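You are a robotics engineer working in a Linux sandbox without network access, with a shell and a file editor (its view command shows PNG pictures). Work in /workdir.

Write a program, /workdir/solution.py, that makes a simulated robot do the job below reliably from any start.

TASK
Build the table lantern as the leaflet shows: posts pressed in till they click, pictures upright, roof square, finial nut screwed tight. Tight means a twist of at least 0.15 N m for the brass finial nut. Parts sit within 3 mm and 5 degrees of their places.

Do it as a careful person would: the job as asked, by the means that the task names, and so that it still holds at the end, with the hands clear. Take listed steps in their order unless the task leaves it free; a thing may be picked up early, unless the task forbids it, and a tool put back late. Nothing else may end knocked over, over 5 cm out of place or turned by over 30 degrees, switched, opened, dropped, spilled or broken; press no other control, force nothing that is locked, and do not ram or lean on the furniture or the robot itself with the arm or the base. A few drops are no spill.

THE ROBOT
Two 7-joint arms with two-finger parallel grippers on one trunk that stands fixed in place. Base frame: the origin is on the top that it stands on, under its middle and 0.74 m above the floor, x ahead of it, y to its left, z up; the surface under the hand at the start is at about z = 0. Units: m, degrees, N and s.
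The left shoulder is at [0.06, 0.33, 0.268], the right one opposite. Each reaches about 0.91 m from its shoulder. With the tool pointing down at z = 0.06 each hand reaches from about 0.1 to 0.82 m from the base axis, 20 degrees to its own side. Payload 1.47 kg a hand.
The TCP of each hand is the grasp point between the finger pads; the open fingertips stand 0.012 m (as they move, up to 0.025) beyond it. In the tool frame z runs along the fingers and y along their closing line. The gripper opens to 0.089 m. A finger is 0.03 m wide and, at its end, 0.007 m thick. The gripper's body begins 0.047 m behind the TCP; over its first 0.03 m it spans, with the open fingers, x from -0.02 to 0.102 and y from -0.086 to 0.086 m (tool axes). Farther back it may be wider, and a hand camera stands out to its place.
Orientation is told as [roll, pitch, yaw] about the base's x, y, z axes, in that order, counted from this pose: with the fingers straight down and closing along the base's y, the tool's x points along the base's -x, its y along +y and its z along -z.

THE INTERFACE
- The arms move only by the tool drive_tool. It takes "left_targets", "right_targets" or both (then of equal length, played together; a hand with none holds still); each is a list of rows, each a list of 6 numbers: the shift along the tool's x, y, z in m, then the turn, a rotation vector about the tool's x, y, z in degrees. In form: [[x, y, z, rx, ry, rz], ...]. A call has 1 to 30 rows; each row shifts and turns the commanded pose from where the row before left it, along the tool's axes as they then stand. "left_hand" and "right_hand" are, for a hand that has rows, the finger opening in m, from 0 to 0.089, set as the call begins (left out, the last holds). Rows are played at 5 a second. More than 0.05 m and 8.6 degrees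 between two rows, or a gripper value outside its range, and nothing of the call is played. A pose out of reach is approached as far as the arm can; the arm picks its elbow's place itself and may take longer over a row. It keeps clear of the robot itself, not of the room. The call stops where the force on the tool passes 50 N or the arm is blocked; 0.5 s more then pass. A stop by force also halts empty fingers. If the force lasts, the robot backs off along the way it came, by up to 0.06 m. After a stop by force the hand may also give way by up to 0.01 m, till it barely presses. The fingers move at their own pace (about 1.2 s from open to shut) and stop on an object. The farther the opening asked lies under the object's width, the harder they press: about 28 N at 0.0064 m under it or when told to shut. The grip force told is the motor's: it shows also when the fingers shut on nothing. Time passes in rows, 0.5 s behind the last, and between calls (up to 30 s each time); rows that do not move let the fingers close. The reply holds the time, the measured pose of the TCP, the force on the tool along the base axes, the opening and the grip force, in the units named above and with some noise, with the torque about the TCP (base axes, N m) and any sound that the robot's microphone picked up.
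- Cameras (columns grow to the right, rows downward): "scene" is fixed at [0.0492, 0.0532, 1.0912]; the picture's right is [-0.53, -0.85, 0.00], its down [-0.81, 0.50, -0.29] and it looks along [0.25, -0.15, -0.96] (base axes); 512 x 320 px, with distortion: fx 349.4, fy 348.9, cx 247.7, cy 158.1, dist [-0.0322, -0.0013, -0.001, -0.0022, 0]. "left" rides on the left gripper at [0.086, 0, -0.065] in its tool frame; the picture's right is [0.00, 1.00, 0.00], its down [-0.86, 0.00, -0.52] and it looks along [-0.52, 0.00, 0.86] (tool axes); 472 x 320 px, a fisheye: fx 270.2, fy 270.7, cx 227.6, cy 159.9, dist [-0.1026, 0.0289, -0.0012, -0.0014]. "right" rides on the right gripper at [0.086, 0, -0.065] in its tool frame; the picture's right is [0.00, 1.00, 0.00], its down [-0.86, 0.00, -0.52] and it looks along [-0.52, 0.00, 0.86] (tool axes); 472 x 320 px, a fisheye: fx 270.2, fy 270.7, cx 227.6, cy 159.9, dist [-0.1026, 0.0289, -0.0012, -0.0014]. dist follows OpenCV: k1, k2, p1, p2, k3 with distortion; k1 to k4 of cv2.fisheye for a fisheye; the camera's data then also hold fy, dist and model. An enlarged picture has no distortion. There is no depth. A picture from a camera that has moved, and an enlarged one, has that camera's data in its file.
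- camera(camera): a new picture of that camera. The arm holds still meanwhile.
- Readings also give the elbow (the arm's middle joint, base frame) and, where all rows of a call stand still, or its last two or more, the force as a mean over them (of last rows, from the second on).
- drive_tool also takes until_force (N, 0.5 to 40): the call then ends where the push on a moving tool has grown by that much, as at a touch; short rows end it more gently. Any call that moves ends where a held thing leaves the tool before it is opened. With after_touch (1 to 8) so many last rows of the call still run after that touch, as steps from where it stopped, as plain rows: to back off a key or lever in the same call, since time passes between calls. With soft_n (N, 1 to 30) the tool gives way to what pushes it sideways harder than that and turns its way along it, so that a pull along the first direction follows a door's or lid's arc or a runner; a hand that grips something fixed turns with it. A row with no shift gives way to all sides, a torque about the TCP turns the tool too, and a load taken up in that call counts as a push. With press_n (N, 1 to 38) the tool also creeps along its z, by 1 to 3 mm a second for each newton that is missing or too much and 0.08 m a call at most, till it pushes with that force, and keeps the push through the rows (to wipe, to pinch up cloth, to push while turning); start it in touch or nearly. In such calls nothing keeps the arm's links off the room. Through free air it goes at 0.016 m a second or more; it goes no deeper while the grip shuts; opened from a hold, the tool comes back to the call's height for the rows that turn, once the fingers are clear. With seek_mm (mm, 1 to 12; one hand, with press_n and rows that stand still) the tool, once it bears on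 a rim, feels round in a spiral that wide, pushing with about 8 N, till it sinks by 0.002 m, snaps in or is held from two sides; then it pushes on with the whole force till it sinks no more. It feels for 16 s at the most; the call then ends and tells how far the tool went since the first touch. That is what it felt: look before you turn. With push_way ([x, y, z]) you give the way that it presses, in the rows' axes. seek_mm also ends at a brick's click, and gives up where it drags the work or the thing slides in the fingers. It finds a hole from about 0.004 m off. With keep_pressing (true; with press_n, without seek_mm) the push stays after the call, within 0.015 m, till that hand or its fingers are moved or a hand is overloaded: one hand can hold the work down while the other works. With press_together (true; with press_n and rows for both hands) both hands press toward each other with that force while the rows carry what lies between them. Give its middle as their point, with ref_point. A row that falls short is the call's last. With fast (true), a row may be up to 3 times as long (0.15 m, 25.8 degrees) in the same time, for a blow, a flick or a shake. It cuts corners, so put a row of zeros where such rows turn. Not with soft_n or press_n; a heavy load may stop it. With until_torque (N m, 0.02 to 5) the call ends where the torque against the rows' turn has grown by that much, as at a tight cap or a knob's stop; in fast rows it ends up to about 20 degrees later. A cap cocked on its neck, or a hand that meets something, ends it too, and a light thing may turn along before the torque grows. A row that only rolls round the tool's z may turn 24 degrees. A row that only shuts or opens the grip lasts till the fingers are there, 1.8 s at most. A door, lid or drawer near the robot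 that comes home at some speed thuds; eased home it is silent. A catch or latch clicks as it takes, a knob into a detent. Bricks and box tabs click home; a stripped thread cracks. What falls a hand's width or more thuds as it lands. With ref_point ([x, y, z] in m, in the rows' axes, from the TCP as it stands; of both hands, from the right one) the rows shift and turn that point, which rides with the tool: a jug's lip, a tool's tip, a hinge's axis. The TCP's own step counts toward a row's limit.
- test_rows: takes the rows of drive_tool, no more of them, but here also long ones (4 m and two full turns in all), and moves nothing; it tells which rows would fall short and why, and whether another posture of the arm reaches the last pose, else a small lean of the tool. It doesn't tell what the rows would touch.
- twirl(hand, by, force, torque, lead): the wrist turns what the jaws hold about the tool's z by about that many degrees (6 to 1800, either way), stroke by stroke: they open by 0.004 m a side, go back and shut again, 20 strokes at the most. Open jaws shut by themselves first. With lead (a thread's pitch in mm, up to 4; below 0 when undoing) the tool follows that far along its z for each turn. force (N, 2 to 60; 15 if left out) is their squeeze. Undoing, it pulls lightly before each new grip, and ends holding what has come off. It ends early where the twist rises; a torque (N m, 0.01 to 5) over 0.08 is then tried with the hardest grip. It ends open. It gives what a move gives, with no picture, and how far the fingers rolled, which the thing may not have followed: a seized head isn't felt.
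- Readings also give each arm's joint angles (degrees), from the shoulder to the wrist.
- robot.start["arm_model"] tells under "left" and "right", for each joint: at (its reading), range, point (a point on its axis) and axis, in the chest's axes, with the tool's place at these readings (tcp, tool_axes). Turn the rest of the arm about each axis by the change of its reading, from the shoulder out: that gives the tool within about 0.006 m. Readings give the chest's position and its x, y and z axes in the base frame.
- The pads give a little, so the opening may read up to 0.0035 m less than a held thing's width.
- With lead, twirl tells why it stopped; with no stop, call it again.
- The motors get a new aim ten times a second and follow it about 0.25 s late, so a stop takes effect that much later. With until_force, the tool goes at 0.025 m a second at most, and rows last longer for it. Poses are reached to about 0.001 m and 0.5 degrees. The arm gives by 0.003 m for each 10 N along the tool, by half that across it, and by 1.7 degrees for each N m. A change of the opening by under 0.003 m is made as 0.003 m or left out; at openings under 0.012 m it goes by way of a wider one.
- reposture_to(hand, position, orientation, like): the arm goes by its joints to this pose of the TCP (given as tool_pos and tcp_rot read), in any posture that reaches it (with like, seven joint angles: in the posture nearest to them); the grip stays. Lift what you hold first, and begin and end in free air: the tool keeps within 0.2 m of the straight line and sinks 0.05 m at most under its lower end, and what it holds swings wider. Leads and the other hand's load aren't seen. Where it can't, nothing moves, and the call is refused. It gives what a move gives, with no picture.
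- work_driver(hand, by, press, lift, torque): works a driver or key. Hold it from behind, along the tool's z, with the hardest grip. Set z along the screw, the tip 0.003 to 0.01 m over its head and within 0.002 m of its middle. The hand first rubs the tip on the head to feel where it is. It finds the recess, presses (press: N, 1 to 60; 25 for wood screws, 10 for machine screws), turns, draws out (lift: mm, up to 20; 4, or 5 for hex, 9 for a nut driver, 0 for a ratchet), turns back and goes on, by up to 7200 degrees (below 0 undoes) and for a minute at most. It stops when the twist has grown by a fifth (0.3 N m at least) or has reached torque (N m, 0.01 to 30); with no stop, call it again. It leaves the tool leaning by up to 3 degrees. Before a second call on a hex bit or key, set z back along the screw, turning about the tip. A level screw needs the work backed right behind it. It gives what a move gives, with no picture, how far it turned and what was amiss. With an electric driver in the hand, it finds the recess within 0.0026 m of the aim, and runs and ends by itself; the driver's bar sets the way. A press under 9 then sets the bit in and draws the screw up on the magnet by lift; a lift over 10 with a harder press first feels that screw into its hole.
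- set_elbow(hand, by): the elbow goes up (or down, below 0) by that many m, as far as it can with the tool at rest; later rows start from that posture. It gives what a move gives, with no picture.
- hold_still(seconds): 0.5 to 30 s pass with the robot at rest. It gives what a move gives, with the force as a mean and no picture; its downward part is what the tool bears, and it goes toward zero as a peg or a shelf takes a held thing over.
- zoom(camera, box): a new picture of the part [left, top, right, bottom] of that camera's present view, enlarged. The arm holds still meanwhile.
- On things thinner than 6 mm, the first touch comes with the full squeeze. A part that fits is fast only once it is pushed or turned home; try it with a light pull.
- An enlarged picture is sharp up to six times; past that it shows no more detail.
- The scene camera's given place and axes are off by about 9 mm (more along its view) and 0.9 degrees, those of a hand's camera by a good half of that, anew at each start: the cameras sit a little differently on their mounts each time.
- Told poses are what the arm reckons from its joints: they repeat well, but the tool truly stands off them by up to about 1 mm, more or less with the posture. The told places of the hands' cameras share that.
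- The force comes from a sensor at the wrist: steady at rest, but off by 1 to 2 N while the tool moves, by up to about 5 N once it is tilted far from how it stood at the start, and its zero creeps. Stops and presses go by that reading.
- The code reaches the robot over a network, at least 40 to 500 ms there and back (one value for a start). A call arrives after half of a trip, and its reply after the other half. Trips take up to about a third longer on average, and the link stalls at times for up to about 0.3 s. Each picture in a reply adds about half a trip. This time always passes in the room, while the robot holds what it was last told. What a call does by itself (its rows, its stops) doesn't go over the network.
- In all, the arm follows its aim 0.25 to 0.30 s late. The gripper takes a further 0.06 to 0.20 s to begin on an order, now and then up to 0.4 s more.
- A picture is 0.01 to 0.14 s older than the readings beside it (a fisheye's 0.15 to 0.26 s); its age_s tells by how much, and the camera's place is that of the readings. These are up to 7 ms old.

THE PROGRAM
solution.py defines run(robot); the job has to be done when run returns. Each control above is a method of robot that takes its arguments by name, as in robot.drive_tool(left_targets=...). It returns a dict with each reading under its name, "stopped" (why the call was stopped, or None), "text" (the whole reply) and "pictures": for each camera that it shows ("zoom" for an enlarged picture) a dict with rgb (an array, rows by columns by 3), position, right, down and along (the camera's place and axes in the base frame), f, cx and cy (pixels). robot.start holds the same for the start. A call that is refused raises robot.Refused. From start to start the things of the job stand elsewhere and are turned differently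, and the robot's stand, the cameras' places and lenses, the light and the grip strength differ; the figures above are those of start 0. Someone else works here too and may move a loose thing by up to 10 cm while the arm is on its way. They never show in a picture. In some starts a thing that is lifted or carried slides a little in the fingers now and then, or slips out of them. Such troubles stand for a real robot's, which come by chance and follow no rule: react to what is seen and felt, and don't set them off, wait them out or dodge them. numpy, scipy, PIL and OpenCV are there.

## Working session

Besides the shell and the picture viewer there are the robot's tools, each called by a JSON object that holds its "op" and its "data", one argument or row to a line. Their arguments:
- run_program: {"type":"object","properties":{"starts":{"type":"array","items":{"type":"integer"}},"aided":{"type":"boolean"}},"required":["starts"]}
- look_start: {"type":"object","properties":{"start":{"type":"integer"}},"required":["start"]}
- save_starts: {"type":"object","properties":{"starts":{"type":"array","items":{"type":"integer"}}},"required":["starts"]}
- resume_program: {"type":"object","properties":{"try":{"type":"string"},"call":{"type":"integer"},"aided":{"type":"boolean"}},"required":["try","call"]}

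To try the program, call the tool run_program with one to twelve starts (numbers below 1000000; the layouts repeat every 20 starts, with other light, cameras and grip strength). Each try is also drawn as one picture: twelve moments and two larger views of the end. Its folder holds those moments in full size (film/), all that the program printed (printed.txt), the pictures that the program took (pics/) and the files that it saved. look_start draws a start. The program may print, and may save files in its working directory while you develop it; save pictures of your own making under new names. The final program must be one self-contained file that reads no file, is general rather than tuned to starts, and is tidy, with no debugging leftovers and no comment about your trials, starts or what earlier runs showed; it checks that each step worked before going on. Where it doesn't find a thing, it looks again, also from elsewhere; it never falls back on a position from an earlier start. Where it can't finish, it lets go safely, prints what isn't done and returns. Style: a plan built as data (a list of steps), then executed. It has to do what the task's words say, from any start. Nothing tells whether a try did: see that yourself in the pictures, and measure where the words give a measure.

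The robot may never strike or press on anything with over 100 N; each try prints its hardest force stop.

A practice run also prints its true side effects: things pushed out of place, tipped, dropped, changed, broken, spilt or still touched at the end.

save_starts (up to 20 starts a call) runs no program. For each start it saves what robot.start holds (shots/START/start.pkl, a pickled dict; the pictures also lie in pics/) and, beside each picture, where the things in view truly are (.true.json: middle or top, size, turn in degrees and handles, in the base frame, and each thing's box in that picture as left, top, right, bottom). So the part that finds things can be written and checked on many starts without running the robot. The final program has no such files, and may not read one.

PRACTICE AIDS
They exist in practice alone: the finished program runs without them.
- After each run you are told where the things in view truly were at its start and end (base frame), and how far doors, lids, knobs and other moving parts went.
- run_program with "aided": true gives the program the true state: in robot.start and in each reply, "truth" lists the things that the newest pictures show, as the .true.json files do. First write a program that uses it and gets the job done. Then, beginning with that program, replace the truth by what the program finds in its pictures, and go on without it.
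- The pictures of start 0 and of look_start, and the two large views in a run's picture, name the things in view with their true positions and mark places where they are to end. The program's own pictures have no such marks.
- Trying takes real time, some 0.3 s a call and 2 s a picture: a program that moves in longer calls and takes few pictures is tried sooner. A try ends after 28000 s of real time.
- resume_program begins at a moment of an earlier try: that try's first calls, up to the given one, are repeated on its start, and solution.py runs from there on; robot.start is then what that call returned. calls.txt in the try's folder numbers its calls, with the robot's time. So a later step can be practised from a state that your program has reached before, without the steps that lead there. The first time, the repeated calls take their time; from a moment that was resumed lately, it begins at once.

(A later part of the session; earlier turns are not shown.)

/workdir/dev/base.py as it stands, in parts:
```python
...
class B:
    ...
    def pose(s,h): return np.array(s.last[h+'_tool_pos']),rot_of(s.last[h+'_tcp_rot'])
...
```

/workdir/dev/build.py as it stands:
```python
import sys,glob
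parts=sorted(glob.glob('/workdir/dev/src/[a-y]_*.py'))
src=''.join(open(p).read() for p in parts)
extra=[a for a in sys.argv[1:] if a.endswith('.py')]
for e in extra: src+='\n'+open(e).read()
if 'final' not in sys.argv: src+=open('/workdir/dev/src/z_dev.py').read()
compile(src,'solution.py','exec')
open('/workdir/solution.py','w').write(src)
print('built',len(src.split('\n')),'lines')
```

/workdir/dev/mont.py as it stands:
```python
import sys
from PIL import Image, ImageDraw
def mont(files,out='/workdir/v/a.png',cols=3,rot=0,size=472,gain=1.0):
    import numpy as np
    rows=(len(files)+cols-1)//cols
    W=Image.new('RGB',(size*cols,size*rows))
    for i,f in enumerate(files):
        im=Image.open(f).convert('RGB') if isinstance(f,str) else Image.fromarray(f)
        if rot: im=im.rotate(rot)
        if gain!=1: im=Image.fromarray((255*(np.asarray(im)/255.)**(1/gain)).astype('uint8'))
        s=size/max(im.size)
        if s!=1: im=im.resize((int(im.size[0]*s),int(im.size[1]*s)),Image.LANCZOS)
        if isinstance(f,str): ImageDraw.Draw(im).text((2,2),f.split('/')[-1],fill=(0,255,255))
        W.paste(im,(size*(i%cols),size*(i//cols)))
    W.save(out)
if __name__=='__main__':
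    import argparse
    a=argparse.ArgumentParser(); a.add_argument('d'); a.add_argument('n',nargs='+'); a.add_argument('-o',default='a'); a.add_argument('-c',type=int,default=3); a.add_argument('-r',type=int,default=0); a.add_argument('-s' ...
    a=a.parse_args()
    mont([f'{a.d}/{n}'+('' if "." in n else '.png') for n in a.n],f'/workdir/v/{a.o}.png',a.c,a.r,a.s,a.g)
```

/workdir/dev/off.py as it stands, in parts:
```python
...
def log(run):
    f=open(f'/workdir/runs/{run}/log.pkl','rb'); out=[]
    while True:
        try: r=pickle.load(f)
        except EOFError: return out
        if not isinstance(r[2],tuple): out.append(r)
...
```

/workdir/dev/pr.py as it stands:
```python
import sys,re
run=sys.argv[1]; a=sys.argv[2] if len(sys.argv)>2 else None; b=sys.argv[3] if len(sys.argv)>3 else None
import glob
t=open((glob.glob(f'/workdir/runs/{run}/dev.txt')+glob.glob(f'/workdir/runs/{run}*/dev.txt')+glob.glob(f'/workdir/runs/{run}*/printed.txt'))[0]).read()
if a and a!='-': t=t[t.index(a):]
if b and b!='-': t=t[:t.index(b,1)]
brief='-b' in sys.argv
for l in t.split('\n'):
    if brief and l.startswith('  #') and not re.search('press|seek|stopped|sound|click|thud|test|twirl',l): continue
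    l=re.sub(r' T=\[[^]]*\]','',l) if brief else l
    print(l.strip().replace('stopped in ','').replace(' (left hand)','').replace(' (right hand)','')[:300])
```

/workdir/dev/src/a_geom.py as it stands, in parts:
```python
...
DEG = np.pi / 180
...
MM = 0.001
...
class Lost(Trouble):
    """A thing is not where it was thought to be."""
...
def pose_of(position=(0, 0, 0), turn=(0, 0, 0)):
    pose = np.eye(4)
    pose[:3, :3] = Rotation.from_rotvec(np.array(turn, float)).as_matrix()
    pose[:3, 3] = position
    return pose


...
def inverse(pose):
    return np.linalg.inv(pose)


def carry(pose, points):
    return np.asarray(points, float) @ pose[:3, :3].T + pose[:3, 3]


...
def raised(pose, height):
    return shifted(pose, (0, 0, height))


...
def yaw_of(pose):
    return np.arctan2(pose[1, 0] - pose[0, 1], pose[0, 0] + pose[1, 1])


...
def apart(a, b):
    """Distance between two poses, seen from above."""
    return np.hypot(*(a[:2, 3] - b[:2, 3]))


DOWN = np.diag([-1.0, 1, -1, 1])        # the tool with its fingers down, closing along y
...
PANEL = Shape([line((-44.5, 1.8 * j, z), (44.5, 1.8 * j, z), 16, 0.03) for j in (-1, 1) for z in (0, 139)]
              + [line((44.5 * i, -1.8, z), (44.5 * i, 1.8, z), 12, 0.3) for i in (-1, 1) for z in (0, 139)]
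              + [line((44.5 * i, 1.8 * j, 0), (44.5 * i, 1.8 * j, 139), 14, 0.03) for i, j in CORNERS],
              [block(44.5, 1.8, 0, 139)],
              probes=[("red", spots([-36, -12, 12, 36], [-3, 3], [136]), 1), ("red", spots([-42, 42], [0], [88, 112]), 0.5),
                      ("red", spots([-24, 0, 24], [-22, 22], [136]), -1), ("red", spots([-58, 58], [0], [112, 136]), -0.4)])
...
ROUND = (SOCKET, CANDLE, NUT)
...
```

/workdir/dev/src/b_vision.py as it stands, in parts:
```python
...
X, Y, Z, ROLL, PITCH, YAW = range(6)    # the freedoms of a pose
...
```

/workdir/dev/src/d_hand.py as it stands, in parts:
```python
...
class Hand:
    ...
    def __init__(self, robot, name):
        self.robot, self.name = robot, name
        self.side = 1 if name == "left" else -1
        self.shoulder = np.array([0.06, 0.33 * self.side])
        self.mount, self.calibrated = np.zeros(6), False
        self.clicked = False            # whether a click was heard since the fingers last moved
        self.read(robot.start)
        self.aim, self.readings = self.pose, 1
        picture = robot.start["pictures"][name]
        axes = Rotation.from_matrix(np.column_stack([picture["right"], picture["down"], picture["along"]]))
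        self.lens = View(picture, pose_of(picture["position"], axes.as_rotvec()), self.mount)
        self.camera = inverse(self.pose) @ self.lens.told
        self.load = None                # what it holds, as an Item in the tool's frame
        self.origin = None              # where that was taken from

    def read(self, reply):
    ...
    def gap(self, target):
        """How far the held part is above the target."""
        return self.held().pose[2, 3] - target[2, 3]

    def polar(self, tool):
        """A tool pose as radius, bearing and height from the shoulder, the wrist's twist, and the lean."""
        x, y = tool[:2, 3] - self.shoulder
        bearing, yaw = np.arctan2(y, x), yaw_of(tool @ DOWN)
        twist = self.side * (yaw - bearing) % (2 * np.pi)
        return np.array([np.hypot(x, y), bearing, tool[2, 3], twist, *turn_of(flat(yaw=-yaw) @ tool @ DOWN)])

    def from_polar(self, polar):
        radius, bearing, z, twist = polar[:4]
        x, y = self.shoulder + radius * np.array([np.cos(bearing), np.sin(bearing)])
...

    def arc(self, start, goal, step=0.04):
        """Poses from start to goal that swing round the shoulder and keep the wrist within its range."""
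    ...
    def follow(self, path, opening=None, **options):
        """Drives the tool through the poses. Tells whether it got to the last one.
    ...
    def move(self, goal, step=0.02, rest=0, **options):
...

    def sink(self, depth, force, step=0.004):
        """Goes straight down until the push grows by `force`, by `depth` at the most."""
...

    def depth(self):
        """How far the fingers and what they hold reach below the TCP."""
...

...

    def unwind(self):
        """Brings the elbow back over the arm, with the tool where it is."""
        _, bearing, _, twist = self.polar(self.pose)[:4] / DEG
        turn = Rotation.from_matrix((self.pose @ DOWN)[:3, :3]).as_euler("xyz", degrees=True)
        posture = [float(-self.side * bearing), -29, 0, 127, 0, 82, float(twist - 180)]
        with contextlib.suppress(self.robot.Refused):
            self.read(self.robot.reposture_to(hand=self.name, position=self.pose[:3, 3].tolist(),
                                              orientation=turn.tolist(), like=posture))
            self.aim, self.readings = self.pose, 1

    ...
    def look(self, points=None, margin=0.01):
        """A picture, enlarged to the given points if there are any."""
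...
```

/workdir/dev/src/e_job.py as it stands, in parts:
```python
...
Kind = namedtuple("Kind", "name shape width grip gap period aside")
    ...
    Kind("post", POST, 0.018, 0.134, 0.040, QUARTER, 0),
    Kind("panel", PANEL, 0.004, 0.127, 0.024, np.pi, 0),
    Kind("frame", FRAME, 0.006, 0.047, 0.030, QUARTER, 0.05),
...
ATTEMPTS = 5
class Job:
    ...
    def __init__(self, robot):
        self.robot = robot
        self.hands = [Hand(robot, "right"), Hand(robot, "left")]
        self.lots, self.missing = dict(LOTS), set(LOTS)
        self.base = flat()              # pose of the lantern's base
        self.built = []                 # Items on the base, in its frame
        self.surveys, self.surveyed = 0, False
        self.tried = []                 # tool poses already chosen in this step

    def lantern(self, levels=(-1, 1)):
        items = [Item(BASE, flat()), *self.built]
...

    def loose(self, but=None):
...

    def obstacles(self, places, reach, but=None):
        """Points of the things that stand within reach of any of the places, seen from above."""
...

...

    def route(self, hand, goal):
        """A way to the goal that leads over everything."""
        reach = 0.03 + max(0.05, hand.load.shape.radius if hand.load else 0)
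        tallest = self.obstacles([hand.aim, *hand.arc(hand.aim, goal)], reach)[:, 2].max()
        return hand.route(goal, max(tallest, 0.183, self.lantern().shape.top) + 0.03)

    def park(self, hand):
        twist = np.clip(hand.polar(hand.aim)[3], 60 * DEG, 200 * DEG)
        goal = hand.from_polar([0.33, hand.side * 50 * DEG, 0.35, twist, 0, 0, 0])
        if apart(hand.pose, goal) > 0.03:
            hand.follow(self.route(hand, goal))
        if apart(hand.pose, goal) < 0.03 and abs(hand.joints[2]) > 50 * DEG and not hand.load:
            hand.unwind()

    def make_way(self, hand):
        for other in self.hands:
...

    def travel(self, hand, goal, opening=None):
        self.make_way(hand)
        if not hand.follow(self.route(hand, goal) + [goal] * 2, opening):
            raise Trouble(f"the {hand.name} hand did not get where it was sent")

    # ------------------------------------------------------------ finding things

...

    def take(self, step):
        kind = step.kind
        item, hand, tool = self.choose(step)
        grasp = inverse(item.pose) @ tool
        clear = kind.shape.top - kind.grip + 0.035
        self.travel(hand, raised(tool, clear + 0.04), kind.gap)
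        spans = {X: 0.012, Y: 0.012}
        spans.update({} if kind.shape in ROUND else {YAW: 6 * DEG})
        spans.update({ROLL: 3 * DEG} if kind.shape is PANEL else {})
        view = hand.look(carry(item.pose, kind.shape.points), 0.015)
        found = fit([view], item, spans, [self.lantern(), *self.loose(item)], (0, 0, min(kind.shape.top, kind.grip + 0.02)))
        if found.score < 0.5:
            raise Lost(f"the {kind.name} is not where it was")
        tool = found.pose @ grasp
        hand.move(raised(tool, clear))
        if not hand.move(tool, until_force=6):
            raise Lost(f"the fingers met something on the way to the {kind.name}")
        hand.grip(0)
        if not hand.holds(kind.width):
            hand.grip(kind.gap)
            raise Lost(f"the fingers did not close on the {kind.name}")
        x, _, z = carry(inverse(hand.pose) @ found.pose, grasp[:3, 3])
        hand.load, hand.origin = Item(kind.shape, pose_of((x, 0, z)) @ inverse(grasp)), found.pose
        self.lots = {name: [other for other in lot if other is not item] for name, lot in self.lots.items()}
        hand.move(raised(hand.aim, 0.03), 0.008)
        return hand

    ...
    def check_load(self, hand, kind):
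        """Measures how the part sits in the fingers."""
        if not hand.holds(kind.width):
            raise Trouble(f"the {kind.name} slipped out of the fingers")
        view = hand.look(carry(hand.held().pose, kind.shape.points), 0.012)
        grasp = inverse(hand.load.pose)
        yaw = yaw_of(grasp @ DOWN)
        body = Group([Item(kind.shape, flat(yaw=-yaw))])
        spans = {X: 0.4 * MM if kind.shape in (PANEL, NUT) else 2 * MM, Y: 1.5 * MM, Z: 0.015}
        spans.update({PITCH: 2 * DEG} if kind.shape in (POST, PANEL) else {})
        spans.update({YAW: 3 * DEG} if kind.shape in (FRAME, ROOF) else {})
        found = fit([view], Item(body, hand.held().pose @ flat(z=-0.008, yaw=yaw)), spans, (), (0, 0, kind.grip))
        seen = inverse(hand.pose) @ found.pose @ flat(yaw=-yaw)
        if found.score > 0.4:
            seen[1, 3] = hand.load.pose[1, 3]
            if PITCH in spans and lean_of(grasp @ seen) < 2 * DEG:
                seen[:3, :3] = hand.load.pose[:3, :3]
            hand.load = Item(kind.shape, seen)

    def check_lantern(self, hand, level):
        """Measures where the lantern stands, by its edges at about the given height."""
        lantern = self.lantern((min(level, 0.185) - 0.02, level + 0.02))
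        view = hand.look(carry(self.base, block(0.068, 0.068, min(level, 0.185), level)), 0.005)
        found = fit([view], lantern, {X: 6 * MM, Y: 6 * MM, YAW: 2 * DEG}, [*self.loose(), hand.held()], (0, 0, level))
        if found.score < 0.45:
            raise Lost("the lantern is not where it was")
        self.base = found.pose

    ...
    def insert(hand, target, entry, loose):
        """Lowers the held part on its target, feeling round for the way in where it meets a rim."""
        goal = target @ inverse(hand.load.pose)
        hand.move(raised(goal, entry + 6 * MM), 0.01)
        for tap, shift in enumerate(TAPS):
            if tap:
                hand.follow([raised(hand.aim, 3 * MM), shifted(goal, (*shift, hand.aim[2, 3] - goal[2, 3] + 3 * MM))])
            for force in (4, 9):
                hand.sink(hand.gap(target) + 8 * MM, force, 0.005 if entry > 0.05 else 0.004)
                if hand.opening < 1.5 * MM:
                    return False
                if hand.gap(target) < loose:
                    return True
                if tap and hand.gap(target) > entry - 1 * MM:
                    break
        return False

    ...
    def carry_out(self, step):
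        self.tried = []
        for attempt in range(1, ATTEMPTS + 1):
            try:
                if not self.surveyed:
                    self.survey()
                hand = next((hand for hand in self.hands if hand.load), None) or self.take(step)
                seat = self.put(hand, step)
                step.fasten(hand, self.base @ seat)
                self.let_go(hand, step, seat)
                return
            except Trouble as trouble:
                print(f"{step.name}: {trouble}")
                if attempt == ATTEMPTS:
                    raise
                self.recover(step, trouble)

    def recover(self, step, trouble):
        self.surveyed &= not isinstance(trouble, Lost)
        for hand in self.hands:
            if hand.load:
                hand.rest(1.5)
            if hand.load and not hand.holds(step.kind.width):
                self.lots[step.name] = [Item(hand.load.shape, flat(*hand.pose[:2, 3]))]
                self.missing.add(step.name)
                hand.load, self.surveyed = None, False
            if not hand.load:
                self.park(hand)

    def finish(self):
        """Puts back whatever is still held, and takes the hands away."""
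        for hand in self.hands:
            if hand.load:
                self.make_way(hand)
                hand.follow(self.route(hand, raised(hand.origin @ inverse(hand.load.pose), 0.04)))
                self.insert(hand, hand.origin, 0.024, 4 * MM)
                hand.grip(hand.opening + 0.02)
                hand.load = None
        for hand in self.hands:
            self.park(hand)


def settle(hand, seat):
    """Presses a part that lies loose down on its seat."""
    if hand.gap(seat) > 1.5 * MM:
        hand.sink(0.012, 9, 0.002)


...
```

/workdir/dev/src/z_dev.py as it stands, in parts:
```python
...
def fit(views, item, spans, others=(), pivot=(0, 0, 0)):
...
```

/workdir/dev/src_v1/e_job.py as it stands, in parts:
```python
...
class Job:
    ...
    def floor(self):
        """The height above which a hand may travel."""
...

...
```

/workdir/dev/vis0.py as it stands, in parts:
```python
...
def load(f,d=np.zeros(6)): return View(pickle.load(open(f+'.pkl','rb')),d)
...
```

```bash
cd /workdir; cat > dev/moves.py <<'EOF'
exec(open('/workdir/dev/off.py').read())
for d in sorted(glob.glob('/workdir/runs/'+sys.argv[1])):
    run=d.split('/')[-1]; L=log(run); first={}; clock=0
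    for n,(c,k,r) in enumerate(L):
        if not isinstance(r,dict): continue
        clock=r.get('clock',clock)
        for t in r.get('truth',[]) if c in('start','zoom','camera') else []:
            p=np.array(t['centre']); lst=first.setdefault(t['name'],[])
            many=t['name'] in('lantern post','painted panel')
            if lst and min(np.linalg.norm(p-q) for q in lst)<.006: continue
            b=(first.get('lantern base') or [p])[-1]
            if lst and not(many and len(lst)<4) and (np.linalg.norm(p[:2]-b[:2])>.075 and p[2]<.1 or t['name']=='lantern base'): print(run,'call',n,f"{clock:.0f}s",t['name'],lst[0] if not many else '','->',p,t.get('yaw'))
            lst.append(p)
EOF
python3 dev/moves.py '019_*'; cat dev/off.py; cat dev/truth.py | head -30
```

```text
019_start8 call 142 282s painted panel  -> [ 0.243 -0.399  0.076] -87.0
"""offline helpers: load the current source and logs"""
import glob,pickle,sys,json,os
sys.path.insert(0,'/workdir/dev')
exec(''.join(open(p).read() for p in sorted(glob.glob('/workdir/dev/src/[a-y]_*.py'))))
from mont import mont
def overlay(view, item, others=(), col=(0, 255, 0), im=None, k=1.5):
    if im is None: im = cv2.resize((255 * (view.rgb / 255.) ** 0.7).astype('uint8'), None, fx=k, fy=k, interpolation=cv2.INTER_CUBIC)
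    e = view.visible_edges(item, others)
    for u in view.project(carry(item.pose, e[:, :3])):
        cv2.circle(im, tuple(int(round((c * k + (k-1)/2) * 16)) for c in u), 18, col, -1, cv2.LINE_AA, 4)
    return im
def show(p): return f"[{p[0,3]*1e3:.1f} {p[1,3]*1e3:.1f} {p[2,3]*1e3:.1f} | {np.round(turn_of(flat(yaw=-yaw_of(p))@p)[:2]/DEG,2)} yaw {yaw_of(p)/DEG:.2f}]"
def log(run):
    f=open(f'/workdir/runs/{run}/log.pkl','rb'); out=[]
    while True:
        try: r=pickle.load(f)
        except EOFError: return out
        if not isinstance(r[2],tuple): out.append(r)
class Fake:
    def __init__(s,start): s.start=start
def view_of(L,n,name,mount):
    h=Hand(Fake(L[0][2]),name); h.mount=np.array(mount)
    k=n-1
    while name+'_tool_pos' not in L[k][2] or L[k][0] in('zoom','camera'): k-=1
    h.read(L[k][2]); p=list(L[n][2]['pictures'].values())[0]
    return View(p,h.pose@h.camera,h.mount,[Item(finger_shape(h.opening),h.pose)]),h
NAMES={'lantern base':BASE,'brass candle socket':SOCKET,'battery candle':CANDLE,'lantern post':POST,'painted panel':PANEL,'lantern top frame':FRAME,'lantern roof':ROOF,'brass finial nut':NUT,'post holder':POST_HOLDER,'panel holder':PANEL_HOLDER,'leaflet':LEAFLET}
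import json,glob
def truth_items(start=0):
    out={}
    for f in glob.glob(f'/workdir/shots/{start%20}/pics/*.true.json'):
      for t in json.load(open(f))['things']:
        out[t['name'],tuple(t['centre'])]=Item(NAMES[t['name']],flat(*t['centre'][:2],t['foot_top_z'][0],(t['yaw']+90*(t['name']=='leaflet'))*DEG))
    return list(out.values())
```

```bash
cd /workdir; cp -r dev/src dev/src_v2; python3 - <<'EOF'
import re
p='dev/src/e_job.py'; s=open(p).read()
def rep(a,b,n=1):
    global s
    assert s.count(a)==n,(a,s.count(a))
    s=s.replace(a,b)
rep('Kind("panel", PANEL, 0.004,','Kind("panel", PANEL, 0.0036,')
# park
rep('''        goal = hand.from_polar([0.33, hand.side * 50 * DEG, 0.35, twist, 0, 0, 0])
        if apart(hand.pose, goal) > 0.03:
            hand.follow(self.route(hand, goal))
        if apart(hand.pose, goal) < 0.03 and abs(hand.joints[2]) > 50 * DEG and not hand.load:
            hand.unwind()
''','''        goal = hand.from_polar([0.33, hand.side * 50 * DEG, 0.38, twist, 0, 0, 0])
        for _ in range(2):
            if apart(hand.pose, goal) > 0.03 and not hand.follow(self.route(hand, goal)):
                if hand.pose[2, 3] - hand.depth() > self.floor(hand, goal) - 0.02:
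                    hand.follow(hand.arc(hand.aim, goal))
        if apart(hand.pose, goal) < 0.03 and hand.wound():
            hand.unwind()
''')
rep('''    def route(self, hand, goal):
        """A way to the goal that leads over everything."""
        reach = 0.03 + max(0.05, hand.load.shape.radius if hand.load else 0)
        tallest = self.obstacles([hand.aim, *hand.arc(hand.aim, goal)], reach)[:, 2].max()
        return hand.route(goal, max(tallest, 0.183, self.lantern().shape.top) + 0.03)
''','''    def floor(self, hand, goal):
        """A height that clears everything on the way to the goal."""
        reach = 0.03 + max(0.05, hand.load.shape.radius if hand.load else 0)
        tallest = self.obstacles([hand.aim, *hand.arc(hand.aim, goal)], reach)[:, 2].max()
        return max(tallest, 0.183, self.lantern().shape.top) + 0.03

    def route(self, hand, goal):
        return hand.route(goal, self.floor(hand, goal))
''')
rep('''            self.make_way(hand)
            if hand.opening > step.kind.gap + 4 * MM:
''','''            self.make_way(hand)
            if hand.wound():
                self.park(hand)
            if hand.opening > step.kind.gap + 4 * MM:
''')
# take
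rep('''        self.travel(hand, raised(tool, clear + 0.04), kind.gap)
        spans = {X: 0.012, Y: 0.012}
        spans.update({} if kind.shape in ROUND else {YAW: 6 * DEG})
        spans.update({ROLL: 3 * DEG} if kind.shape is PANEL else {})
        view = hand.look(carry(item.pose, kind.shape.points), 0.015)
        found = fit([view], item, spans, [self.lantern(), *self.loose(item)], (0, 0, min(kind.shape.top, kind.grip + 0.02)))
        if found.score < 0.5:
            raise Lost(f"the {kind.name} is not where it was")
        tool = found.pose @ grasp
''','''        found = self.measure(hand, kind, item, raised(tool, clear + 0.04))
        tool = found.pose @ grasp
''')
rep('''    def take(self, step):
''','''    def measure(self, hand, kind, item, above):
        """Fits a part from close above. A panel shows only its edge from there, so it is also seen from aside."""
        spans, views = {X: 0.012, Y: 0.012}, []
        spans.update({} if kind.shape in ROUND else {YAW: 6 * DEG})
        if kind.shape is PANEL:
            spans[ROLL] = 3 * DEG
            sides = [above @ pose_of((0, y, 0)) for y in (-0.045, 0.045)]
            self.travel(hand, min(sides, key=lambda side: abs(hand.polar(side)[0] - 0.35)), kind.gap)
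            views.append(hand.look(carry(item.pose, kind.shape.points), 0.015))
            hand.move(above, rest=2)
        else:
            self.travel(hand, above, kind.gap)
        views.append(hand.look(carry(item.pose, kind.shape.points), 0.015))
        found = fit(views, item, spans, [self.lantern(), *self.loose(item)], (0, 0, min(kind.shape.top, kind.grip + 0.02)))
        if found.score < self.needed:
            raise Lost(f"the {kind.name} is not where it was")
        return found

    def take(self, step):
''')
rep('''inverse(grasp)), found.pose
''','''inverse(grasp)), hand.pose
''')
rep('-0.008)\n\n        seats','-0.016)\n\n        seats')
rep('''        grasp = inverse(hand.load.pose)
        yaw = yaw_of(grasp @ DOWN)
''','''        if kind.shape is PANEL:
            view.in_front = []
        grasp = inverse(hand.load.pose)
        yaw = yaw_of(grasp @ DOWN)
''')
rep('seen[1, 3] = hand.load.pose[1, 3]','seen[1, 3] = (seen[1, 3] + hand.load.pose[1, 3]) / 2')
rep('''        if found.score < 0.45:
            raise Lost("the lantern is not''','''        if found.score < self.needed:
            raise Lost("the lantern is not''')
rep('''                hand.sink(hand.gap(target) + 8 * MM, force, 0.005 if entry > 0.05 else 0.004)
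                if hand.opening < 1.5 * MM:
                    return False
                if hand.gap(target) < loose:
                    return True
''','''                met_nothing = hand.sink(hand.gap(target) + 0.02, force, 0.005 if entry > 0.05 else 0.004)
                if met_nothing or hand.opening < 1.5 * MM:
                    return False
                if hand.gap(target) < loose:
                    return hand.gap(target) > -8 * MM
''')
rep('''        self.tried = []                 # tool poses already chosen in this step
''','''        self.tried = []                 # tool poses already chosen in this step
        self.needed = 0.55              # the share of a thing's edges that has to show where it is expected
''')
rep('''        for attempt in range(1, ATTEMPTS + 1):
            try:
''','''        for attempt in range(1, ATTEMPTS + 1):
            self.needed = 0.55 if attempt == 1 else 0.42
            try:
''')
rep('''            if not hand.load:
                self.park(hand)

''','''            if not hand.load or hand.wound():
                self.park(hand)

''')
rep('''                hand.follow(self.route(hand, raised(hand.origin @ inverse(hand.load.pose), 0.04)))
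                self.insert(hand, hand.origin, 0.024, 4 * MM)
''','''                hand.follow(self.route(hand, raised(hand.origin, 0.05)))
                self.insert(hand, hand.origin @ hand.load.pose, 0.035, 0.012)
''')
rep('''    if hand.gap(seat) > 1.5 * MM:
        hand.sink(0.012, 9, 0.002)
''','''    if hand.gap(seat) > 1.5 * MM or hand.load.shape is PANEL:
        hand.sink(0.012, 9, 0.002)
''')
open(p,'w').write(s)
p='dev/src/d_hand.py'; s=open(p).read()
rep('''    def unwind(self):
''','''    def wound(self):
        """Whether the elbow has drifted far to a side, where the arm soon meets its limits."""
        return abs(self.joints[2]) > 55 * DEG

    def unwind(self):
''')
rep("# where that was taken from","# the tool's pose as it took that")
open(p,'w').write(s)
EOF
python3 dev/build.py; grep -n "J=" runs/019_start19/dev.txt | sed 's/.*#\([0-9]*\) .* \([lr]\)[0-9]* .*J=\[\([^]]*\)\].*/\1 \2 \3/' | awk -F'[ ,]' '{print $5}' | sort -n | awk '{a[NR]=$1} END{print a[1],a[int(NR/4)],a[int(NR/2)],a[int(3*NR/4)],a[NR]}'
```

```text
built 1295 lines
-41 11 24 36 136
```

```bash
cd /workdir; python3 - <<'EOF'
p='dev/src/e_job.py'; s=open(p).read()
a='''    if hand.gap(seat) > 1.5 * MM or hand.load.shape is PANEL:
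        hand.sink(0.012, 9, 0.002)
'''
assert a in s
s=s.replace(a,'''    hand.sink(0.012, 9, 0.002)
''')
open(p,'w').write(s)
EOF
python3 dev/build.py
```

```text
built 1294 lines
```

{"op": "run_program", "data": {
  "starts": [8,17,0,2,3,4,6,7],
  "aided": true
}}

```text
start 8: the program ran to its end; ended at 776 s after 296 calls; force stops 0; side effects: none; picture: runs/020_start8/film.png
truly, at the start (base frame, m): lantern base middle [0.324, -0.195, 0.015], turned -75.0 degrees; painted panel middle [0.251, -0.398, 0.076], turned -88.0 degrees; painted panel middle [0.295, -0.396, 0.076], turned -88.0 degrees; painted panel middle [0.343, -0.395, 0.076], turned -88.0 degrees; painted panel middle [0.391, -0.393, 0.076], turned -88.0 degrees; brass candle socket middle [0.117, -0.054, 0.017], turned -178.0 degrees; battery candle middle [0.2, 0.004, 0.04], turned -14.0 degrees; lantern top frame middle [0.073, -0.477, 0.036], turned -179.0 degrees; lantern roof middle [0.445, -0.587, 0.022], turned -135.0 degrees; lantern post middle [0.387, 0.128, 0.092], turned -110.0 degrees; lantern post middle [0.37, 0.081, 0.092], turned -110.0 degrees; lantern post middle [0.352, 0.034, 0.092], turned -110.0 degrees; lantern post middle [0.335, -0.013, 0.092], turned -110.0 degrees; brass finial nut middle [0.142, -0.111, 0.015], turned 130.0 degrees; post holder middle [0.361, 0.057, 0.011], turned -110.0 degrees; panel holder middle [0.321, -0.396, 0.015], turned -88.0 degrees
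truly, at the end (base frame, m): lantern base middle [0.325, -0.195, 0.015], turned -75.0 degrees; painted panel middle [0.373, -0.182, 0.1], turned -74.0 degrees; painted panel middle [0.339, -0.243, 0.1], turned 16.0 degrees; painted panel middle [0.312, -0.147, 0.1], turned 16.0 degrees; painted panel middle [0.277, -0.209, 0.1], turned -74.0 degrees; brass candle socket middle [0.325, -0.195, 0.031], turned 126.0 degrees; battery candle middle [0.325, -0.194, 0.059], turned -58.0 degrees; lantern top frame middle [0.325, -0.195, 0.206], turned -74.0 degrees; lantern roof middle [0.324, -0.195, 0.208], turned -73.0 degrees; lantern post middle [0.386, -0.23, 0.1], turned -164.0 degrees; lantern post middle [0.29, -0.257, 0.1], turned -164.0 degrees; lantern post middle [0.263, -0.161, 0.1], turned -74.0 degrees; lantern post middle [0.36, -0.134, 0.1], turned -164.0 degrees; brass finial nut middle [0.325, -0.195, 0.245], turned 84.0 degrees; panel holder middle [0.32, -0.395, 0.015], turned -87.0 degrees; red tape gun middle [0.184, 0.784, 0.029], turned 10.0 degrees
socket: the fingers did not close on the socket
The lantern is built.
cpu 93

start 17: the program ran to its end; ended at 669 s after 305 calls; force stops 0; side effects: none; picture: runs/020_start17/film.png
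truly, at the start (base frame, m): lantern base middle [0.242, -0.244, 0.015], turned 180.0 degrees; painted panel middle [0.28, -0.39, 0.076], turned -90.0 degrees; painted panel middle [0.324, -0.39, 0.076], turned -90.0 degrees; painted panel middle [0.372, -0.39, 0.076], turned -90.0 degrees; painted panel middle [0.42, -0.39, 0.076], turned -90.0 degrees; brass candle socket middle [0.292, -0.079, 0.017], turned 23.0 degrees; battery candle middle [0.262, 0.013, 0.04], turned -139.0 degrees; lantern top frame middle [0.123, -0.484, 0.036], turned -62.0 degrees; lantern roof middle [0.432, -0.632, 0.022], turned 143.0 degrees; lantern post middle [0.454, 0.077, 0.092], turned -84.0 degrees; lantern post middle [0.46, 0.027, 0.092], turned -84.0 degrees; lantern post middle [0.465, -0.023, 0.092], turned -84.0 degrees; lantern post middle [0.471, -0.072, 0.092], turned -84.0 degrees; brass finial nut middle [0.406, -0.174, 0.015], turned 116.0 degrees; post holder middle [0.462, 0.002, 0.011], turned -84.0 degrees; leaflet middle [0.631, -0.184, 0.133], turned -89.0 degrees
truly, at the end (base frame, m): lantern base middle [0.242, -0.244, 0.015], turned 180.0 degrees; painted panel middle [0.242, -0.295, 0.1], turned 0.0 degrees; painted panel middle [0.292, -0.245, 0.1], turned -90.0 degrees; painted panel middle [0.242, -0.195, 0.1], turned 0.0 degrees; painted panel middle [0.192, -0.244, 0.1], turned 90.0 degrees; battery candle middle [0.243, -0.243, 0.059], turned -170.0 degrees; lantern top frame middle [0.242, -0.245, 0.206], turned 0.0 degrees; lantern roof middle [0.439, -0.638, 0.022], turned 158.0 degrees; lantern post middle [0.192, -0.194, 0.1], turned -90.0 degrees; lantern post middle [0.292, -0.194, 0.1], turned -90.0 degrees; lantern post middle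 [0.292, -0.294, 0.1], turned -90.0 degrees; lantern post middle [0.192, -0.294, 0.1], turned -90.0 degrees; brass finial nut middle [0.406, -0.174, 0.015], turned 116.0 degrees; red tape gun middle [0.284, 0.784, 0.029], turned 10.0 degrees; panel holder middle [0.35, -0.39, 0.015], turned -90.0 degrees
The panel 4 does not show on its seat.
roof: the lantern is not where it was
roof: the lantern is not where it was
roof: the lantern is not where it was
roof: the lantern is not where it was
roof: the lantern is not where it was
Stopped, as the lantern is not where it was. Not done: roof, finial nut.
cpu 88

start 0: the program ran to its end; ended at 772 s after 402 calls; force stops 0; side effects: none; picture: runs/020_start0/film.png
truly, at the start (base frame, m): lantern base middle [0.31, -0.115, 0.015], turned -53.0 degrees; painted panel middle [0.257, -0.303, 0.076], turned -92.0 degrees; painted panel middle [0.301, -0.304, 0.076], turned -92.0 degrees; painted panel middle [0.349, -0.306, 0.076], turned -92.0 degrees; painted panel middle [0.397, -0.307, 0.076], turned -92.0 degrees; brass candle socket middle [0.498, -0.036, 0.017], turned 4.0 degrees; battery candle middle [0.488, 0.114, 0.04], turned -23.0 degrees; lantern top frame middle [0.193, -0.49, 0.036], turned -171.0 degrees; lantern roof middle [0.457, -0.538, 0.022], turned -109.0 degrees; lantern post middle [0.37, 0.244, 0.092], turned -79.0 degrees; lantern post middle [0.379, 0.195, 0.092], turned -79.0 degrees; lantern post middle [0.389, 0.146, 0.092], turned -79.0 degrees; lantern post middle [0.399, 0.097, 0.092], turned -79.0 degrees; brass finial nut middle [0.212, 0.21, 0.015], turned -138.0 degrees; panel holder middle [0.327, -0.305, 0.015], turned -92.0 degrees; leaflet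 middle [0.654, -0.1, 0.133], turned -90.0 degrees
truly, at the end (base frame, m): lantern base middle [0.311, -0.114, 0.015], turned -52.0 degrees; painted panel middle [0.28, -0.074, 0.1], turned -142.0 degrees; painted panel middle [0.27, -0.145, 0.1], turned -52.0 degrees; painted panel middle [0.342, -0.154, 0.1], turned -142.0 degrees; painted panel middle [0.351, -0.084, 0.1], turned -52.0 degrees; lantern top frame middle [0.31, -0.114, 0.206], turned -52.0 degrees; lantern roof middle [0.311, -0.114, 0.208], turned -52.0 degrees; lantern post middle [0.24, -0.106, 0.1], turned -142.0 degrees; lantern post middle [0.319, -0.044, 0.1], turned -143.0 degrees; lantern post middle [0.381, -0.123, 0.1], turned -142.0 degrees; lantern post middle [0.302, -0.185, 0.1], turned -142.0 degrees; brass finial nut middle [0.067, 0.183, 0.013], turned -78.0 degrees
finial nut: the right hand did not get where it was sent
finial nut: no nut is within reach
finial nut: no nut is within reach
finial nut: no nut is within reach
finial nut: no nut is within reach
Stopped, as no nut is within reach. Not done: finial nut.
cpu 109

start 2: the program ran to its end; ended at 404 s after 193 calls; force stops 0; side effects: none; picture: runs/020_start2/film.png
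truly, at the start (base frame, m): lantern base middle [0.343, -0.06, 0.015], turned -86.0 degrees; painted panel middle [0.227, -0.251, 0.076], turned -96.0 degrees; painted panel middle [0.271, -0.256, 0.076], turned -96.0 degrees; painted panel middle [0.319, -0.261, 0.076], turned -96.0 degrees; painted panel middle [0.367, -0.266, 0.076], turned -96.0 degrees; brass candle socket middle [0.127, 0.18, 0.017], turned -43.0 degrees; battery candle middle [0.442, -0.193, 0.04], turned -90.0 degrees; lantern top frame middle [0.249, -0.447, 0.036], turned 160.0 degrees; lantern roof middle [0.565, -0.435, 0.022], turned -126.0 degrees; lantern post middle [0.423, 0.258, 0.092], turned -61.0 degrees; lantern post middle [0.447, 0.214, 0.092], turned -61.0 degrees; lantern post middle [0.472, 0.171, 0.092], turned -61.0 degrees; lantern post middle [0.497, 0.127, 0.092], turned -61.0 degrees; brass finial nut middle [0.428, 0.378, 0.015], turned -27.0 degrees; panel holder middle [0.297, -0.258, 0.015], turned -96.0 degrees; leaflet middle [0.654, -0.05, 0.133], turned -90.0 degrees
truly, at the end (base frame, m): lantern base middle [0.343, -0.06, 0.015], turned -86.0 degrees; painted panel middle [0.227, -0.251, 0.076], turned -96.0 degrees; painted panel middle [0.271, -0.256, 0.076], turned -96.0 degrees; painted panel middle [0.319, -0.261, 0.076], turned -96.0 degrees; painted panel middle [0.367, -0.266, 0.076], turned -96.0 degrees; brass candle socket middle [0.127, 0.18, 0.017], turned -43.0 degrees; battery candle middle [0.442, -0.193, 0.04], turned -90.0 degrees; lantern top frame middle [0.249, -0.447, 0.036], turned 160.0 degrees; lantern roof middle [0.565, -0.435, 0.022], turned -126.0 degrees; lantern post middle [0.423, 0.258, 0.092], turned -61.0 degrees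; lantern post middle [0.447, 0.214, 0.092], turned -61.0 degrees; lantern post middle [0.472, 0.171, 0.092], turned -61.0 degrees; lantern post middle [0.497, 0.127, 0.092], turned -61.0 degrees; brass finial nut middle [0.428, 0.378, 0.015], turned -27.0 degrees
socket: no socket is within reach
socket: no socket is within reach
socket: no socket is within reach
socket: no socket is within reach
socket: no socket is within reach
Stopped, as no socket is within reach. Not done: socket, candle, post 1, post 2, post 3, post 4, panel 1, panel 2, panel 3, panel 4, top frame, roof, finial nut.
cpu 165

start 3: the program ran to its end; ended at 575 s after 256 calls; force stops 0; side effects: none; picture: runs/020_start3/film.png
truly, at the start (base frame, m): lantern base middle [0.284, -0.016, 0.015], turned -130.0 degrees; painted panel middle [0.231, -0.211, 0.076], turned -90.0 degrees; painted panel middle [0.275, -0.211, 0.076], turned -90.0 degrees; painted panel middle [0.323, -0.211, 0.076], turned -90.0 degrees; painted panel middle [0.371, -0.211, 0.076], turned -90.0 degrees; brass candle socket middle [0.38, 0.204, 0.017], turned 70.0 degrees; battery candle middle [0.304, 0.338, 0.04], turned -99.0 degrees; lantern top frame middle [0.298, -0.44, 0.036], turned 104.0 degrees; lantern roof middle [0.603, -0.381, 0.022], turned 5.0 degrees; lantern post middle [0.496, 0.264, 0.092], turned -100.0 degrees; lantern post middle [0.487, 0.214, 0.092], turned -100.0 degrees; lantern post middle [0.479, 0.165, 0.092], turned -100.0 degrees; lantern post middle [0.47, 0.116, 0.092], turned -100.0 degrees; brass finial nut middle [0.123, 0.125, 0.015], turned 123.0 degrees; leaflet middle [0.654, 0.0, 0.133], turned -90.0 degrees; post holder middle [0.483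, 0.19, 0.011], turned -100.0 degrees
truly, at the end (base frame, m): lantern base middle [0.286, -0.013, 0.015], turned -127.0 degrees; painted panel middle [0.231, -0.211, 0.076], turned -90.0 degrees; painted panel middle [0.275, -0.211, 0.076], turned -90.0 degrees; painted panel middle [0.323, -0.211, 0.076], turned -90.0 degrees; painted panel middle [0.371, -0.211, 0.076], turned -90.0 degrees; brass candle socket middle [0.285, -0.014, 0.031], turned 37.0 degrees; battery candle middle [0.284, -0.014, 0.059], turned -136.0 degrees; lantern top frame middle [0.298, -0.44, 0.036], turned 104.0 degrees; lantern roof middle [0.603, -0.381, 0.022], turned 5.0 degrees; lantern post middle [0.471, 0.27, 0.031], turned -101.0 degrees; lantern post middle [0.216, -0.023, 0.1], turned -127.0 degrees; lantern post middle [0.356, -0.004, 0.1], turned -37.0 degrees; lantern post middle [0.277, 0.057, 0.1], turned 143.0 degrees; brass finial nut middle [0.123, 0.125, 0.015], turned 123.0 degrees
socket: the socket is not where it was
post 1: the post 1 does not go in
post 4: the post 4 does not go in
post 4: the post does not click
post 4: the post 4 does not go in
post 4: the post 4 does not go in
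post 4: the post 4 does not go in
Stopped, as the post 4 does not go in. Not done: post 4, panel 1, panel 2, panel 3, panel 4, top frame, roof, finial nut.
cpu 78

start 4: the program ran to its end; ended at 707 s after 273 calls; force stops 0; side effects: none; picture: runs/020_start4/film.png
truly, at the start (base frame, m): lantern base middle [0.221, -0.143, 0.015], turned 86.0 degrees; painted panel middle [0.279, -0.298, 0.076], turned -89.0 degrees; painted panel middle [0.323, -0.297, 0.076], turned -89.0 degrees; painted panel middle [0.371, -0.296, 0.076], turned -89.0 degrees; painted panel middle [0.419, -0.295, 0.076], turned -89.0 degrees; brass candle socket middle [0.407, 0.002, 0.017], turned 75.0 degrees; battery candle middle [0.176, 0.155, 0.04], turned 156.0 degrees; lantern top frame middle [0.329, -0.454, 0.036], turned -64.0 degrees; lantern roof middle [0.586, -0.539, 0.022], turned 150.0 degrees; lantern post middle [0.338, 0.224, 0.092], turned -71.0 degrees; lantern post middle [0.354, 0.177, 0.092], turned -71.0 degrees; lantern post middle [0.371, 0.13, 0.092], turned -71.0 degrees; lantern post middle [0.387, 0.082, 0.092], turned -71.0 degrees; brass finial nut middle [0.478, -0.045, 0.015], turned -167.0 degrees; panel holder middle [0.349, -0.296, 0.015], turned -89.0 degrees; leaflet middle [0.651, -0.205, 0.133], turned -90.0 degrees
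truly, at the end (base frame, m): lantern base middle [0.221, -0.143, 0.015], turned 86.0 degrees; painted panel middle [0.171, -0.14, 0.1], turned 86.0 degrees; painted panel middle [0.224, -0.094, 0.1], turned -4.0 degrees; painted panel middle [0.218, -0.193, 0.1], turned -4.0 degrees; painted panel middle [0.271, -0.147, 0.1], turned -94.0 degrees; brass candle socket middle [0.221, -0.143, 0.031], turned 86.0 degrees; battery candle middle [0.222, -0.143, 0.059], turned 136.0 degrees; lantern top frame middle [0.22, -0.143, 0.206], turned -4.0 degrees; lantern roof middle [0.22, -0.143, 0.208], turned -94.0 degrees; lantern post middle [0.174, -0.09, 0.1], turned 176.0 degrees; lantern post middle [0.274, -0.097, 0.1], turned -94.0 degrees; lantern post middle [0.267, -0.197, 0.1], turned -94.0 degrees; lantern post middle [0.167, -0.189, 0.1], turned -94.0 degrees; brass finial nut middle [0.22, -0.143, 0.245], turned -175.0 degrees
The lantern is built.
cpu 59

start 6: the program ran to its end; ended at 780 s after 296 calls; force stops 0; side effects: none; picture: runs/020_start6/film.png
truly, at the start (base frame, m): lantern base middle [0.271, -0.053, 0.015], turned 136.0 degrees; painted panel middle [0.188, -0.253, 0.076], turned -82.0 degrees; painted panel middle [0.232, -0.247, 0.076], turned -82.0 degrees; painted panel middle [0.279, -0.24, 0.076], turned -82.0 degrees; painted panel middle [0.327, -0.233, 0.076], turned -82.0 degrees; brass candle socket middle [0.513, 0.253, 0.017], turned -6.0 degrees; battery candle middle [0.296, 0.092, 0.04], turned 105.0 degrees; lantern top frame middle [0.326, -0.456, 0.036], turned 74.0 degrees; lantern roof middle [0.546, -0.442, 0.022], turned -108.0 degrees; lantern post middle [0.43, 0.245, 0.092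], turned -90.0 degrees; lantern post middle [0.43, 0.195, 0.092], turned -90.0 degrees; lantern post middle [0.43, 0.145, 0.092], turned -90.0 degrees; lantern post middle [0.43, 0.095, 0.092], turned -90.0 degrees; brass finial nut middle [0.292, 0.209, 0.015], turned -143.0 degrees; post holder middle [0.43, 0.17, 0.011], turned -90.0 degrees; leaflet middle [0.623, -0.06, 0.133], turned -93.0 degrees
truly, at the end (base frame, m): lantern base middle [0.271, -0.053, 0.015], turned 136.0 degrees; painted panel middle [0.237, -0.088, 0.1], turned -44.0 degrees; painted panel middle [0.236, -0.017, 0.1], turned -134.0 degrees; painted panel middle [0.308, -0.087, 0.1], turned 46.0 degrees; painted panel middle [0.307, -0.016, 0.1], turned -44.0 degrees; battery candle middle [0.272, -0.054, 0.059], turned 91.0 degrees; lantern top frame middle [0.271, -0.053, 0.206], turned 137.0 degrees; lantern roof middle [0.271, -0.052, 0.208], turned -43.0 degrees; lantern post middle [0.27, 0.018, 0.1], turned -134.0 degrees; lantern post middle [0.201, -0.054, 0.1], turned -134.0 degrees; lantern post middle [0.272, -0.123, 0.1], turned -134.0 degrees; lantern post middle [0.342, -0.051, 0.1], turned -134.0 degrees; brass finial nut middle [0.271, -0.053, 0.245], turned 154.0 degrees
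top frame: the fingers did not close on the frame
The lantern is built.
cpu 76

start 7: the program ran to its end; ended at 426 s after 193 calls; force stops 0; side effects: none; picture: runs/020_start7/film.png
truly, at the start (base frame, m): lantern base middle [0.19, -0.06, 0.015], turned 54.0 degrees; painted panel middle [0.204, -0.312, 0.076], turned -91.0 degrees; painted panel middle [0.248, -0.313, 0.076], turned -91.0 degrees; painted panel middle [0.296, -0.314, 0.076], turned -91.0 degrees; painted panel middle [0.344, -0.315, 0.076], turned -91.0 degrees; brass candle socket middle [0.135, 0.238, 0.017], turned 9.0 degrees; battery candle middle [0.257, 0.179, 0.04], turned 30.0 degrees; lantern top frame middle [0.207, -0.513, 0.036], turned 28.0 degrees; lantern roof middle [0.42, -0.506, 0.022], turned 34.0 degrees; lantern post middle [0.36, 0.24, 0.092], turned -101.0 degrees; lantern post middle [0.351, 0.191, 0.092], turned -101.0 degrees; lantern post middle [0.341, 0.142, 0.092], turned -101.0 degrees; lantern post middle [0.332, 0.093, 0.092], turned -101.0 degrees; brass finial nut middle [0.425, -0.006, 0.015], turned -96.0 degrees; post holder middle [0.346, 0.167, 0.011], turned -101.0 degrees; leaflet middle [0.653, -0.089, 0.133], turned -89.0 degrees
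truly, at the end (base frame, m): lantern base middle [0.19, -0.06, 0.015], turned 54.0 degrees; painted panel middle [0.204, -0.312, 0.076], turned -91.0 degrees; painted panel middle [0.248, -0.313, 0.076], turned -91.0 degrees; painted panel middle [0.296, -0.314, 0.076], turned -91.0 degrees; painted panel middle [0.344, -0.315, 0.076], turned -91.0 degrees; brass candle socket middle [0.135, 0.238, 0.017], turned 9.0 degrees; battery candle middle [0.257, 0.179, 0.04], turned 30.0 degrees; lantern top frame middle [0.207, -0.513, 0.036], turned 28.0 degrees; lantern roof middle [0.42, -0.506, 0.022], turned 34.0 degrees; lantern post middle [0.36, 0.24, 0.092], turned -101.0 degrees; lantern post middle [0.351, 0.191, 0.092], turned -101.0 degrees; lantern post middle [0.341, 0.142, 0.092], turned -101.0 degrees; lantern post middle [0.332, 0.093, 0.092], turned -101.0 degrees; brass finial nut middle [0.425, -0.006, 0.015], turned -96.0 degrees
socket: no socket is within reach
socket: no socket is within reach
socket: no socket is within reach
socket: no socket is within reach
socket: no socket is within reach
Stopped, as no socket is within reach. Not done: socket, candle, post 1, post 2, post 3, post 4, panel 1, panel 2, panel 3, panel 4, top frame, roof, finial nut.
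cpu 154
```

```bash
cd /workdir; python3 dev/moves.py '020_*'; python3 dev/pr.py 020_start2 - "=== state r" | tail -32 | cut -c1-330
```

```text
020_start0 call 261 540s brass finial nut [0.212 0.21  0.015] -> [0.067 0.183 0.013] -78.0
020_start3 call 37 119s brass candle socket [0.38  0.204 0.017] -> [0.392 0.254 0.017] 67.0
020_start6 call 223 453s lantern top frame [ 0.326 -0.456  0.036] -> [ 0.233 -0.456  0.036] 76.0
020_start8 call 46 136s brass candle socket [ 0.117 -0.054  0.017] -> [0.11  0.01  0.017] -176.0
fit 32 BASE [348.2 -56.9 -0.2 | [0. 0.] yaw -176.1] d=[-6.3 -2.6 -0.2] [ 0.  0. -1.] score 1.00 n 160
fit 4 BASE [349.2 -58.4 -6.1 | [0. 0.] yaw -176.1] d=[-7.1 -1.1 -6.1] [ 0.  0. -1.] score 0.89 n 160
fit 6 BASE [360.4 -38.4 -12.0 | [0. 0.] yaw 179.9] d=[-20. -20. -12.] [ 0.  0. -5.] score 0.00 n 0
fit 8 BASE [337.6 -60.2 -3.4 | [0. 0.] yaw -176.0] d=[ 4.6 -0.2 -3.4] [ 0.   0.  -0.9] score 0.93 n 160
CAL right [-6.58 -1.57 -3.34] [ 0.39  0.48 -0.2 ] [342.6 -59.9 0.0 | [0. 0.] yaw -175.8]
find LEAFLET 1 1.68 [656.0 -50.0 0.0 | [0. 0.] yaw 0.4] moved 658
find PANEL 5 1.49 [295.9 -258.8 0.0 | [0. 0.] yaw -96.2] moved 393
find POST 5 1.40 [457.2 193.1 0.0 | [0. 0.] yaw -60.2] moved 496
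find FRAME 1 1.74 [249.3 -446.9 0.0 | [0. 0.] yaw 159.8] moved 512
find ROOF 1 1.67 [565.6 -432.1 0.0 | [0. 0.] yaw 144.4] moved 712
find CANDLE 1 1.85 [442.1 -192.4 0.0 | [0. 0.] yaw 0.0] moved 482
find SOCKET 1 1.43 [124.9 177.5 0.0 | [0. 0.] yaw 0.0] moved 217
find NUT 1 1.44 [424.3 378.7 0.0 | [0. 0.] yaw 0.0] moved 569
#33 100s drive r2 right_hand=0.07 p=[284.3,-53.8,339.3] r=[0.0,0.0,-6.3] F=[0.1,0.2,0.0] T=[-0.02,0.0,0.0] o=70.0 g=0.0 J=[48,-24,3,122,1,82,-124]
#34 test: right hand would fall short: row 5, 6, 7, 8 (row 5: the arm would meet the other arm; short by 0.041 m and 0.0 degrees; no clear posture reaches the last pose from here; it does with the tool turned by [0.0, 15.0, 0.0] degrees about the base axes)
#35 test: right hand would fall short: row 5, 6, 7, 8 (row 5: the arm would meet the other arm; short by 0.056 m and 2.0 degrees; no clear posture reaches the last pose from here; it does with the tool turned by [-4.0, 14.0, 0.0] degrees about the base axes)
#36 test: right hand would fall short: row 4, 5, 6, 7, 8 (row 4: the arm would meet the other arm; short by 0.037 m and 6.0 degrees; no clear posture reaches the last pose from here; it does with the tool turned by [4.0, 14.0, 0.0] degrees about the base axes)
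#37 test: right hand would fall short: row 4, 5, 6, 7, 8 (row 4: the arm would meet the other arm; short by 0.037 m and 4.0 degrees; no clear posture reaches the last pose from here; it does with the tool turned by [0.0, 15.0, 0.0] degrees about the base axes)
#38 test: right hand would fall short: row 4, 5, 6, 7, 8 (row 4: the arm would meet the other arm; short by 0.03 m and 2.0 degrees; no clear posture reaches the last pose from here; it does with the tool turned by [-4.0, 14.0, 0.0] degrees about the base axes)
#39 test: right hand would fall short: row 4, 5, 6, 7, 8 (row 4: the arm would meet the other arm; short by 0.007 m and 0.0 degrees; no clear posture reaches the last pose from here; it does with the tool turned by [-8.0, 13.0, 0.0] degrees about the base axes)
#40 test: right hand would fall short: row 4, 5, 6, 7, 8 (row 4: the arm would meet the other arm; short by 0.015 m and 2.0 degrees; no clear posture reaches the last pose from here; it does with the tool turned by [-8.0, 13.0, 0.0] degrees about the base axes)
#41 test: right hand would fall short: row 5, 6, 7, 8, 9 (row 5: the arm would meet the other arm; short by 0.039 m and 8.0 degrees; no clear posture reaches the last pose from here; it does with the tool turned by [7.0, 13.0, 0.0] degrees about the base axes)
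#42 test: right hand would fall short: row 4, 5, 6, 7, 8 (row 4: the arm would meet the other arm; short by 0.021 m and 3.0 degrees; no clear posture reaches the last pose from here; it does with the tool turned by [0.0, 15.0, 0.0] degrees about the base axes)
#43 test: right hand would fall short: row 6, 7, 8, 9, 10 (row 6: the arm would meet the other arm; short by 0.019 m and 5.0 degrees; no clear posture reaches the last pose from here; it does with the tool turned by [0.0, 15.0, 0.0] degrees about the base axes)
#44 test: right hand would fall short: row 8, 9, 10, 11 (row 8: the arm would meet the other arm; short by 0.044 m and 8.0 degrees; no clear posture reaches the last pose from here; it does with the tool turned by [4.0, 14.0, 0.0] degrees about the base axes)
#45 test: right hand would fall short: row 8, 9, 10, 11, 12 (row 8: the arm would meet the other arm; short by 0.017 m and 6.0 degrees; no clear posture reaches the last pose from here; it does with the tool turned by [7.0, 13.0, 0.0] degrees about the base axes)
#46 test: right hand would fall short: row 6, 7, 8, 9 (row 6: the arm would meet the other arm; short by 0.012 m and 5.0 degrees; no clear posture reaches the last pose from here; it does with the tool turned by [11.0, 11.0, 0.0] degrees about the base axes)
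#47 test: right hand would fall short: row 6, 7, 8, 9 (row 6: the arm would meet the other arm; short by 0.023 m and 10.0 degrees; no clear posture reaches the last pose from here; it does with the tool turned by [13.0, 8.0, 0.0] degrees about the base axes)
#48 test: right hand would fall short: row 7, 8, 9, 10 (row 7: the arm would meet the other arm; short by 0.027 m and 13.0 degrees; no clear posture reaches the last pose from here; it does with the tool turned by [14.0, 4.0, 0.0] degrees about the base axes)
#49 test: right hand would fall short: row 8, 9, 10, 11 (row 8: the arm would meet the other arm; short by 0.027 m and 14.0 degrees; no clear posture reaches the last pose from here; it does with the tool turned by [15.0, 0.0, 0.0] degrees about the base axes)
socket: no socket is within reach
```

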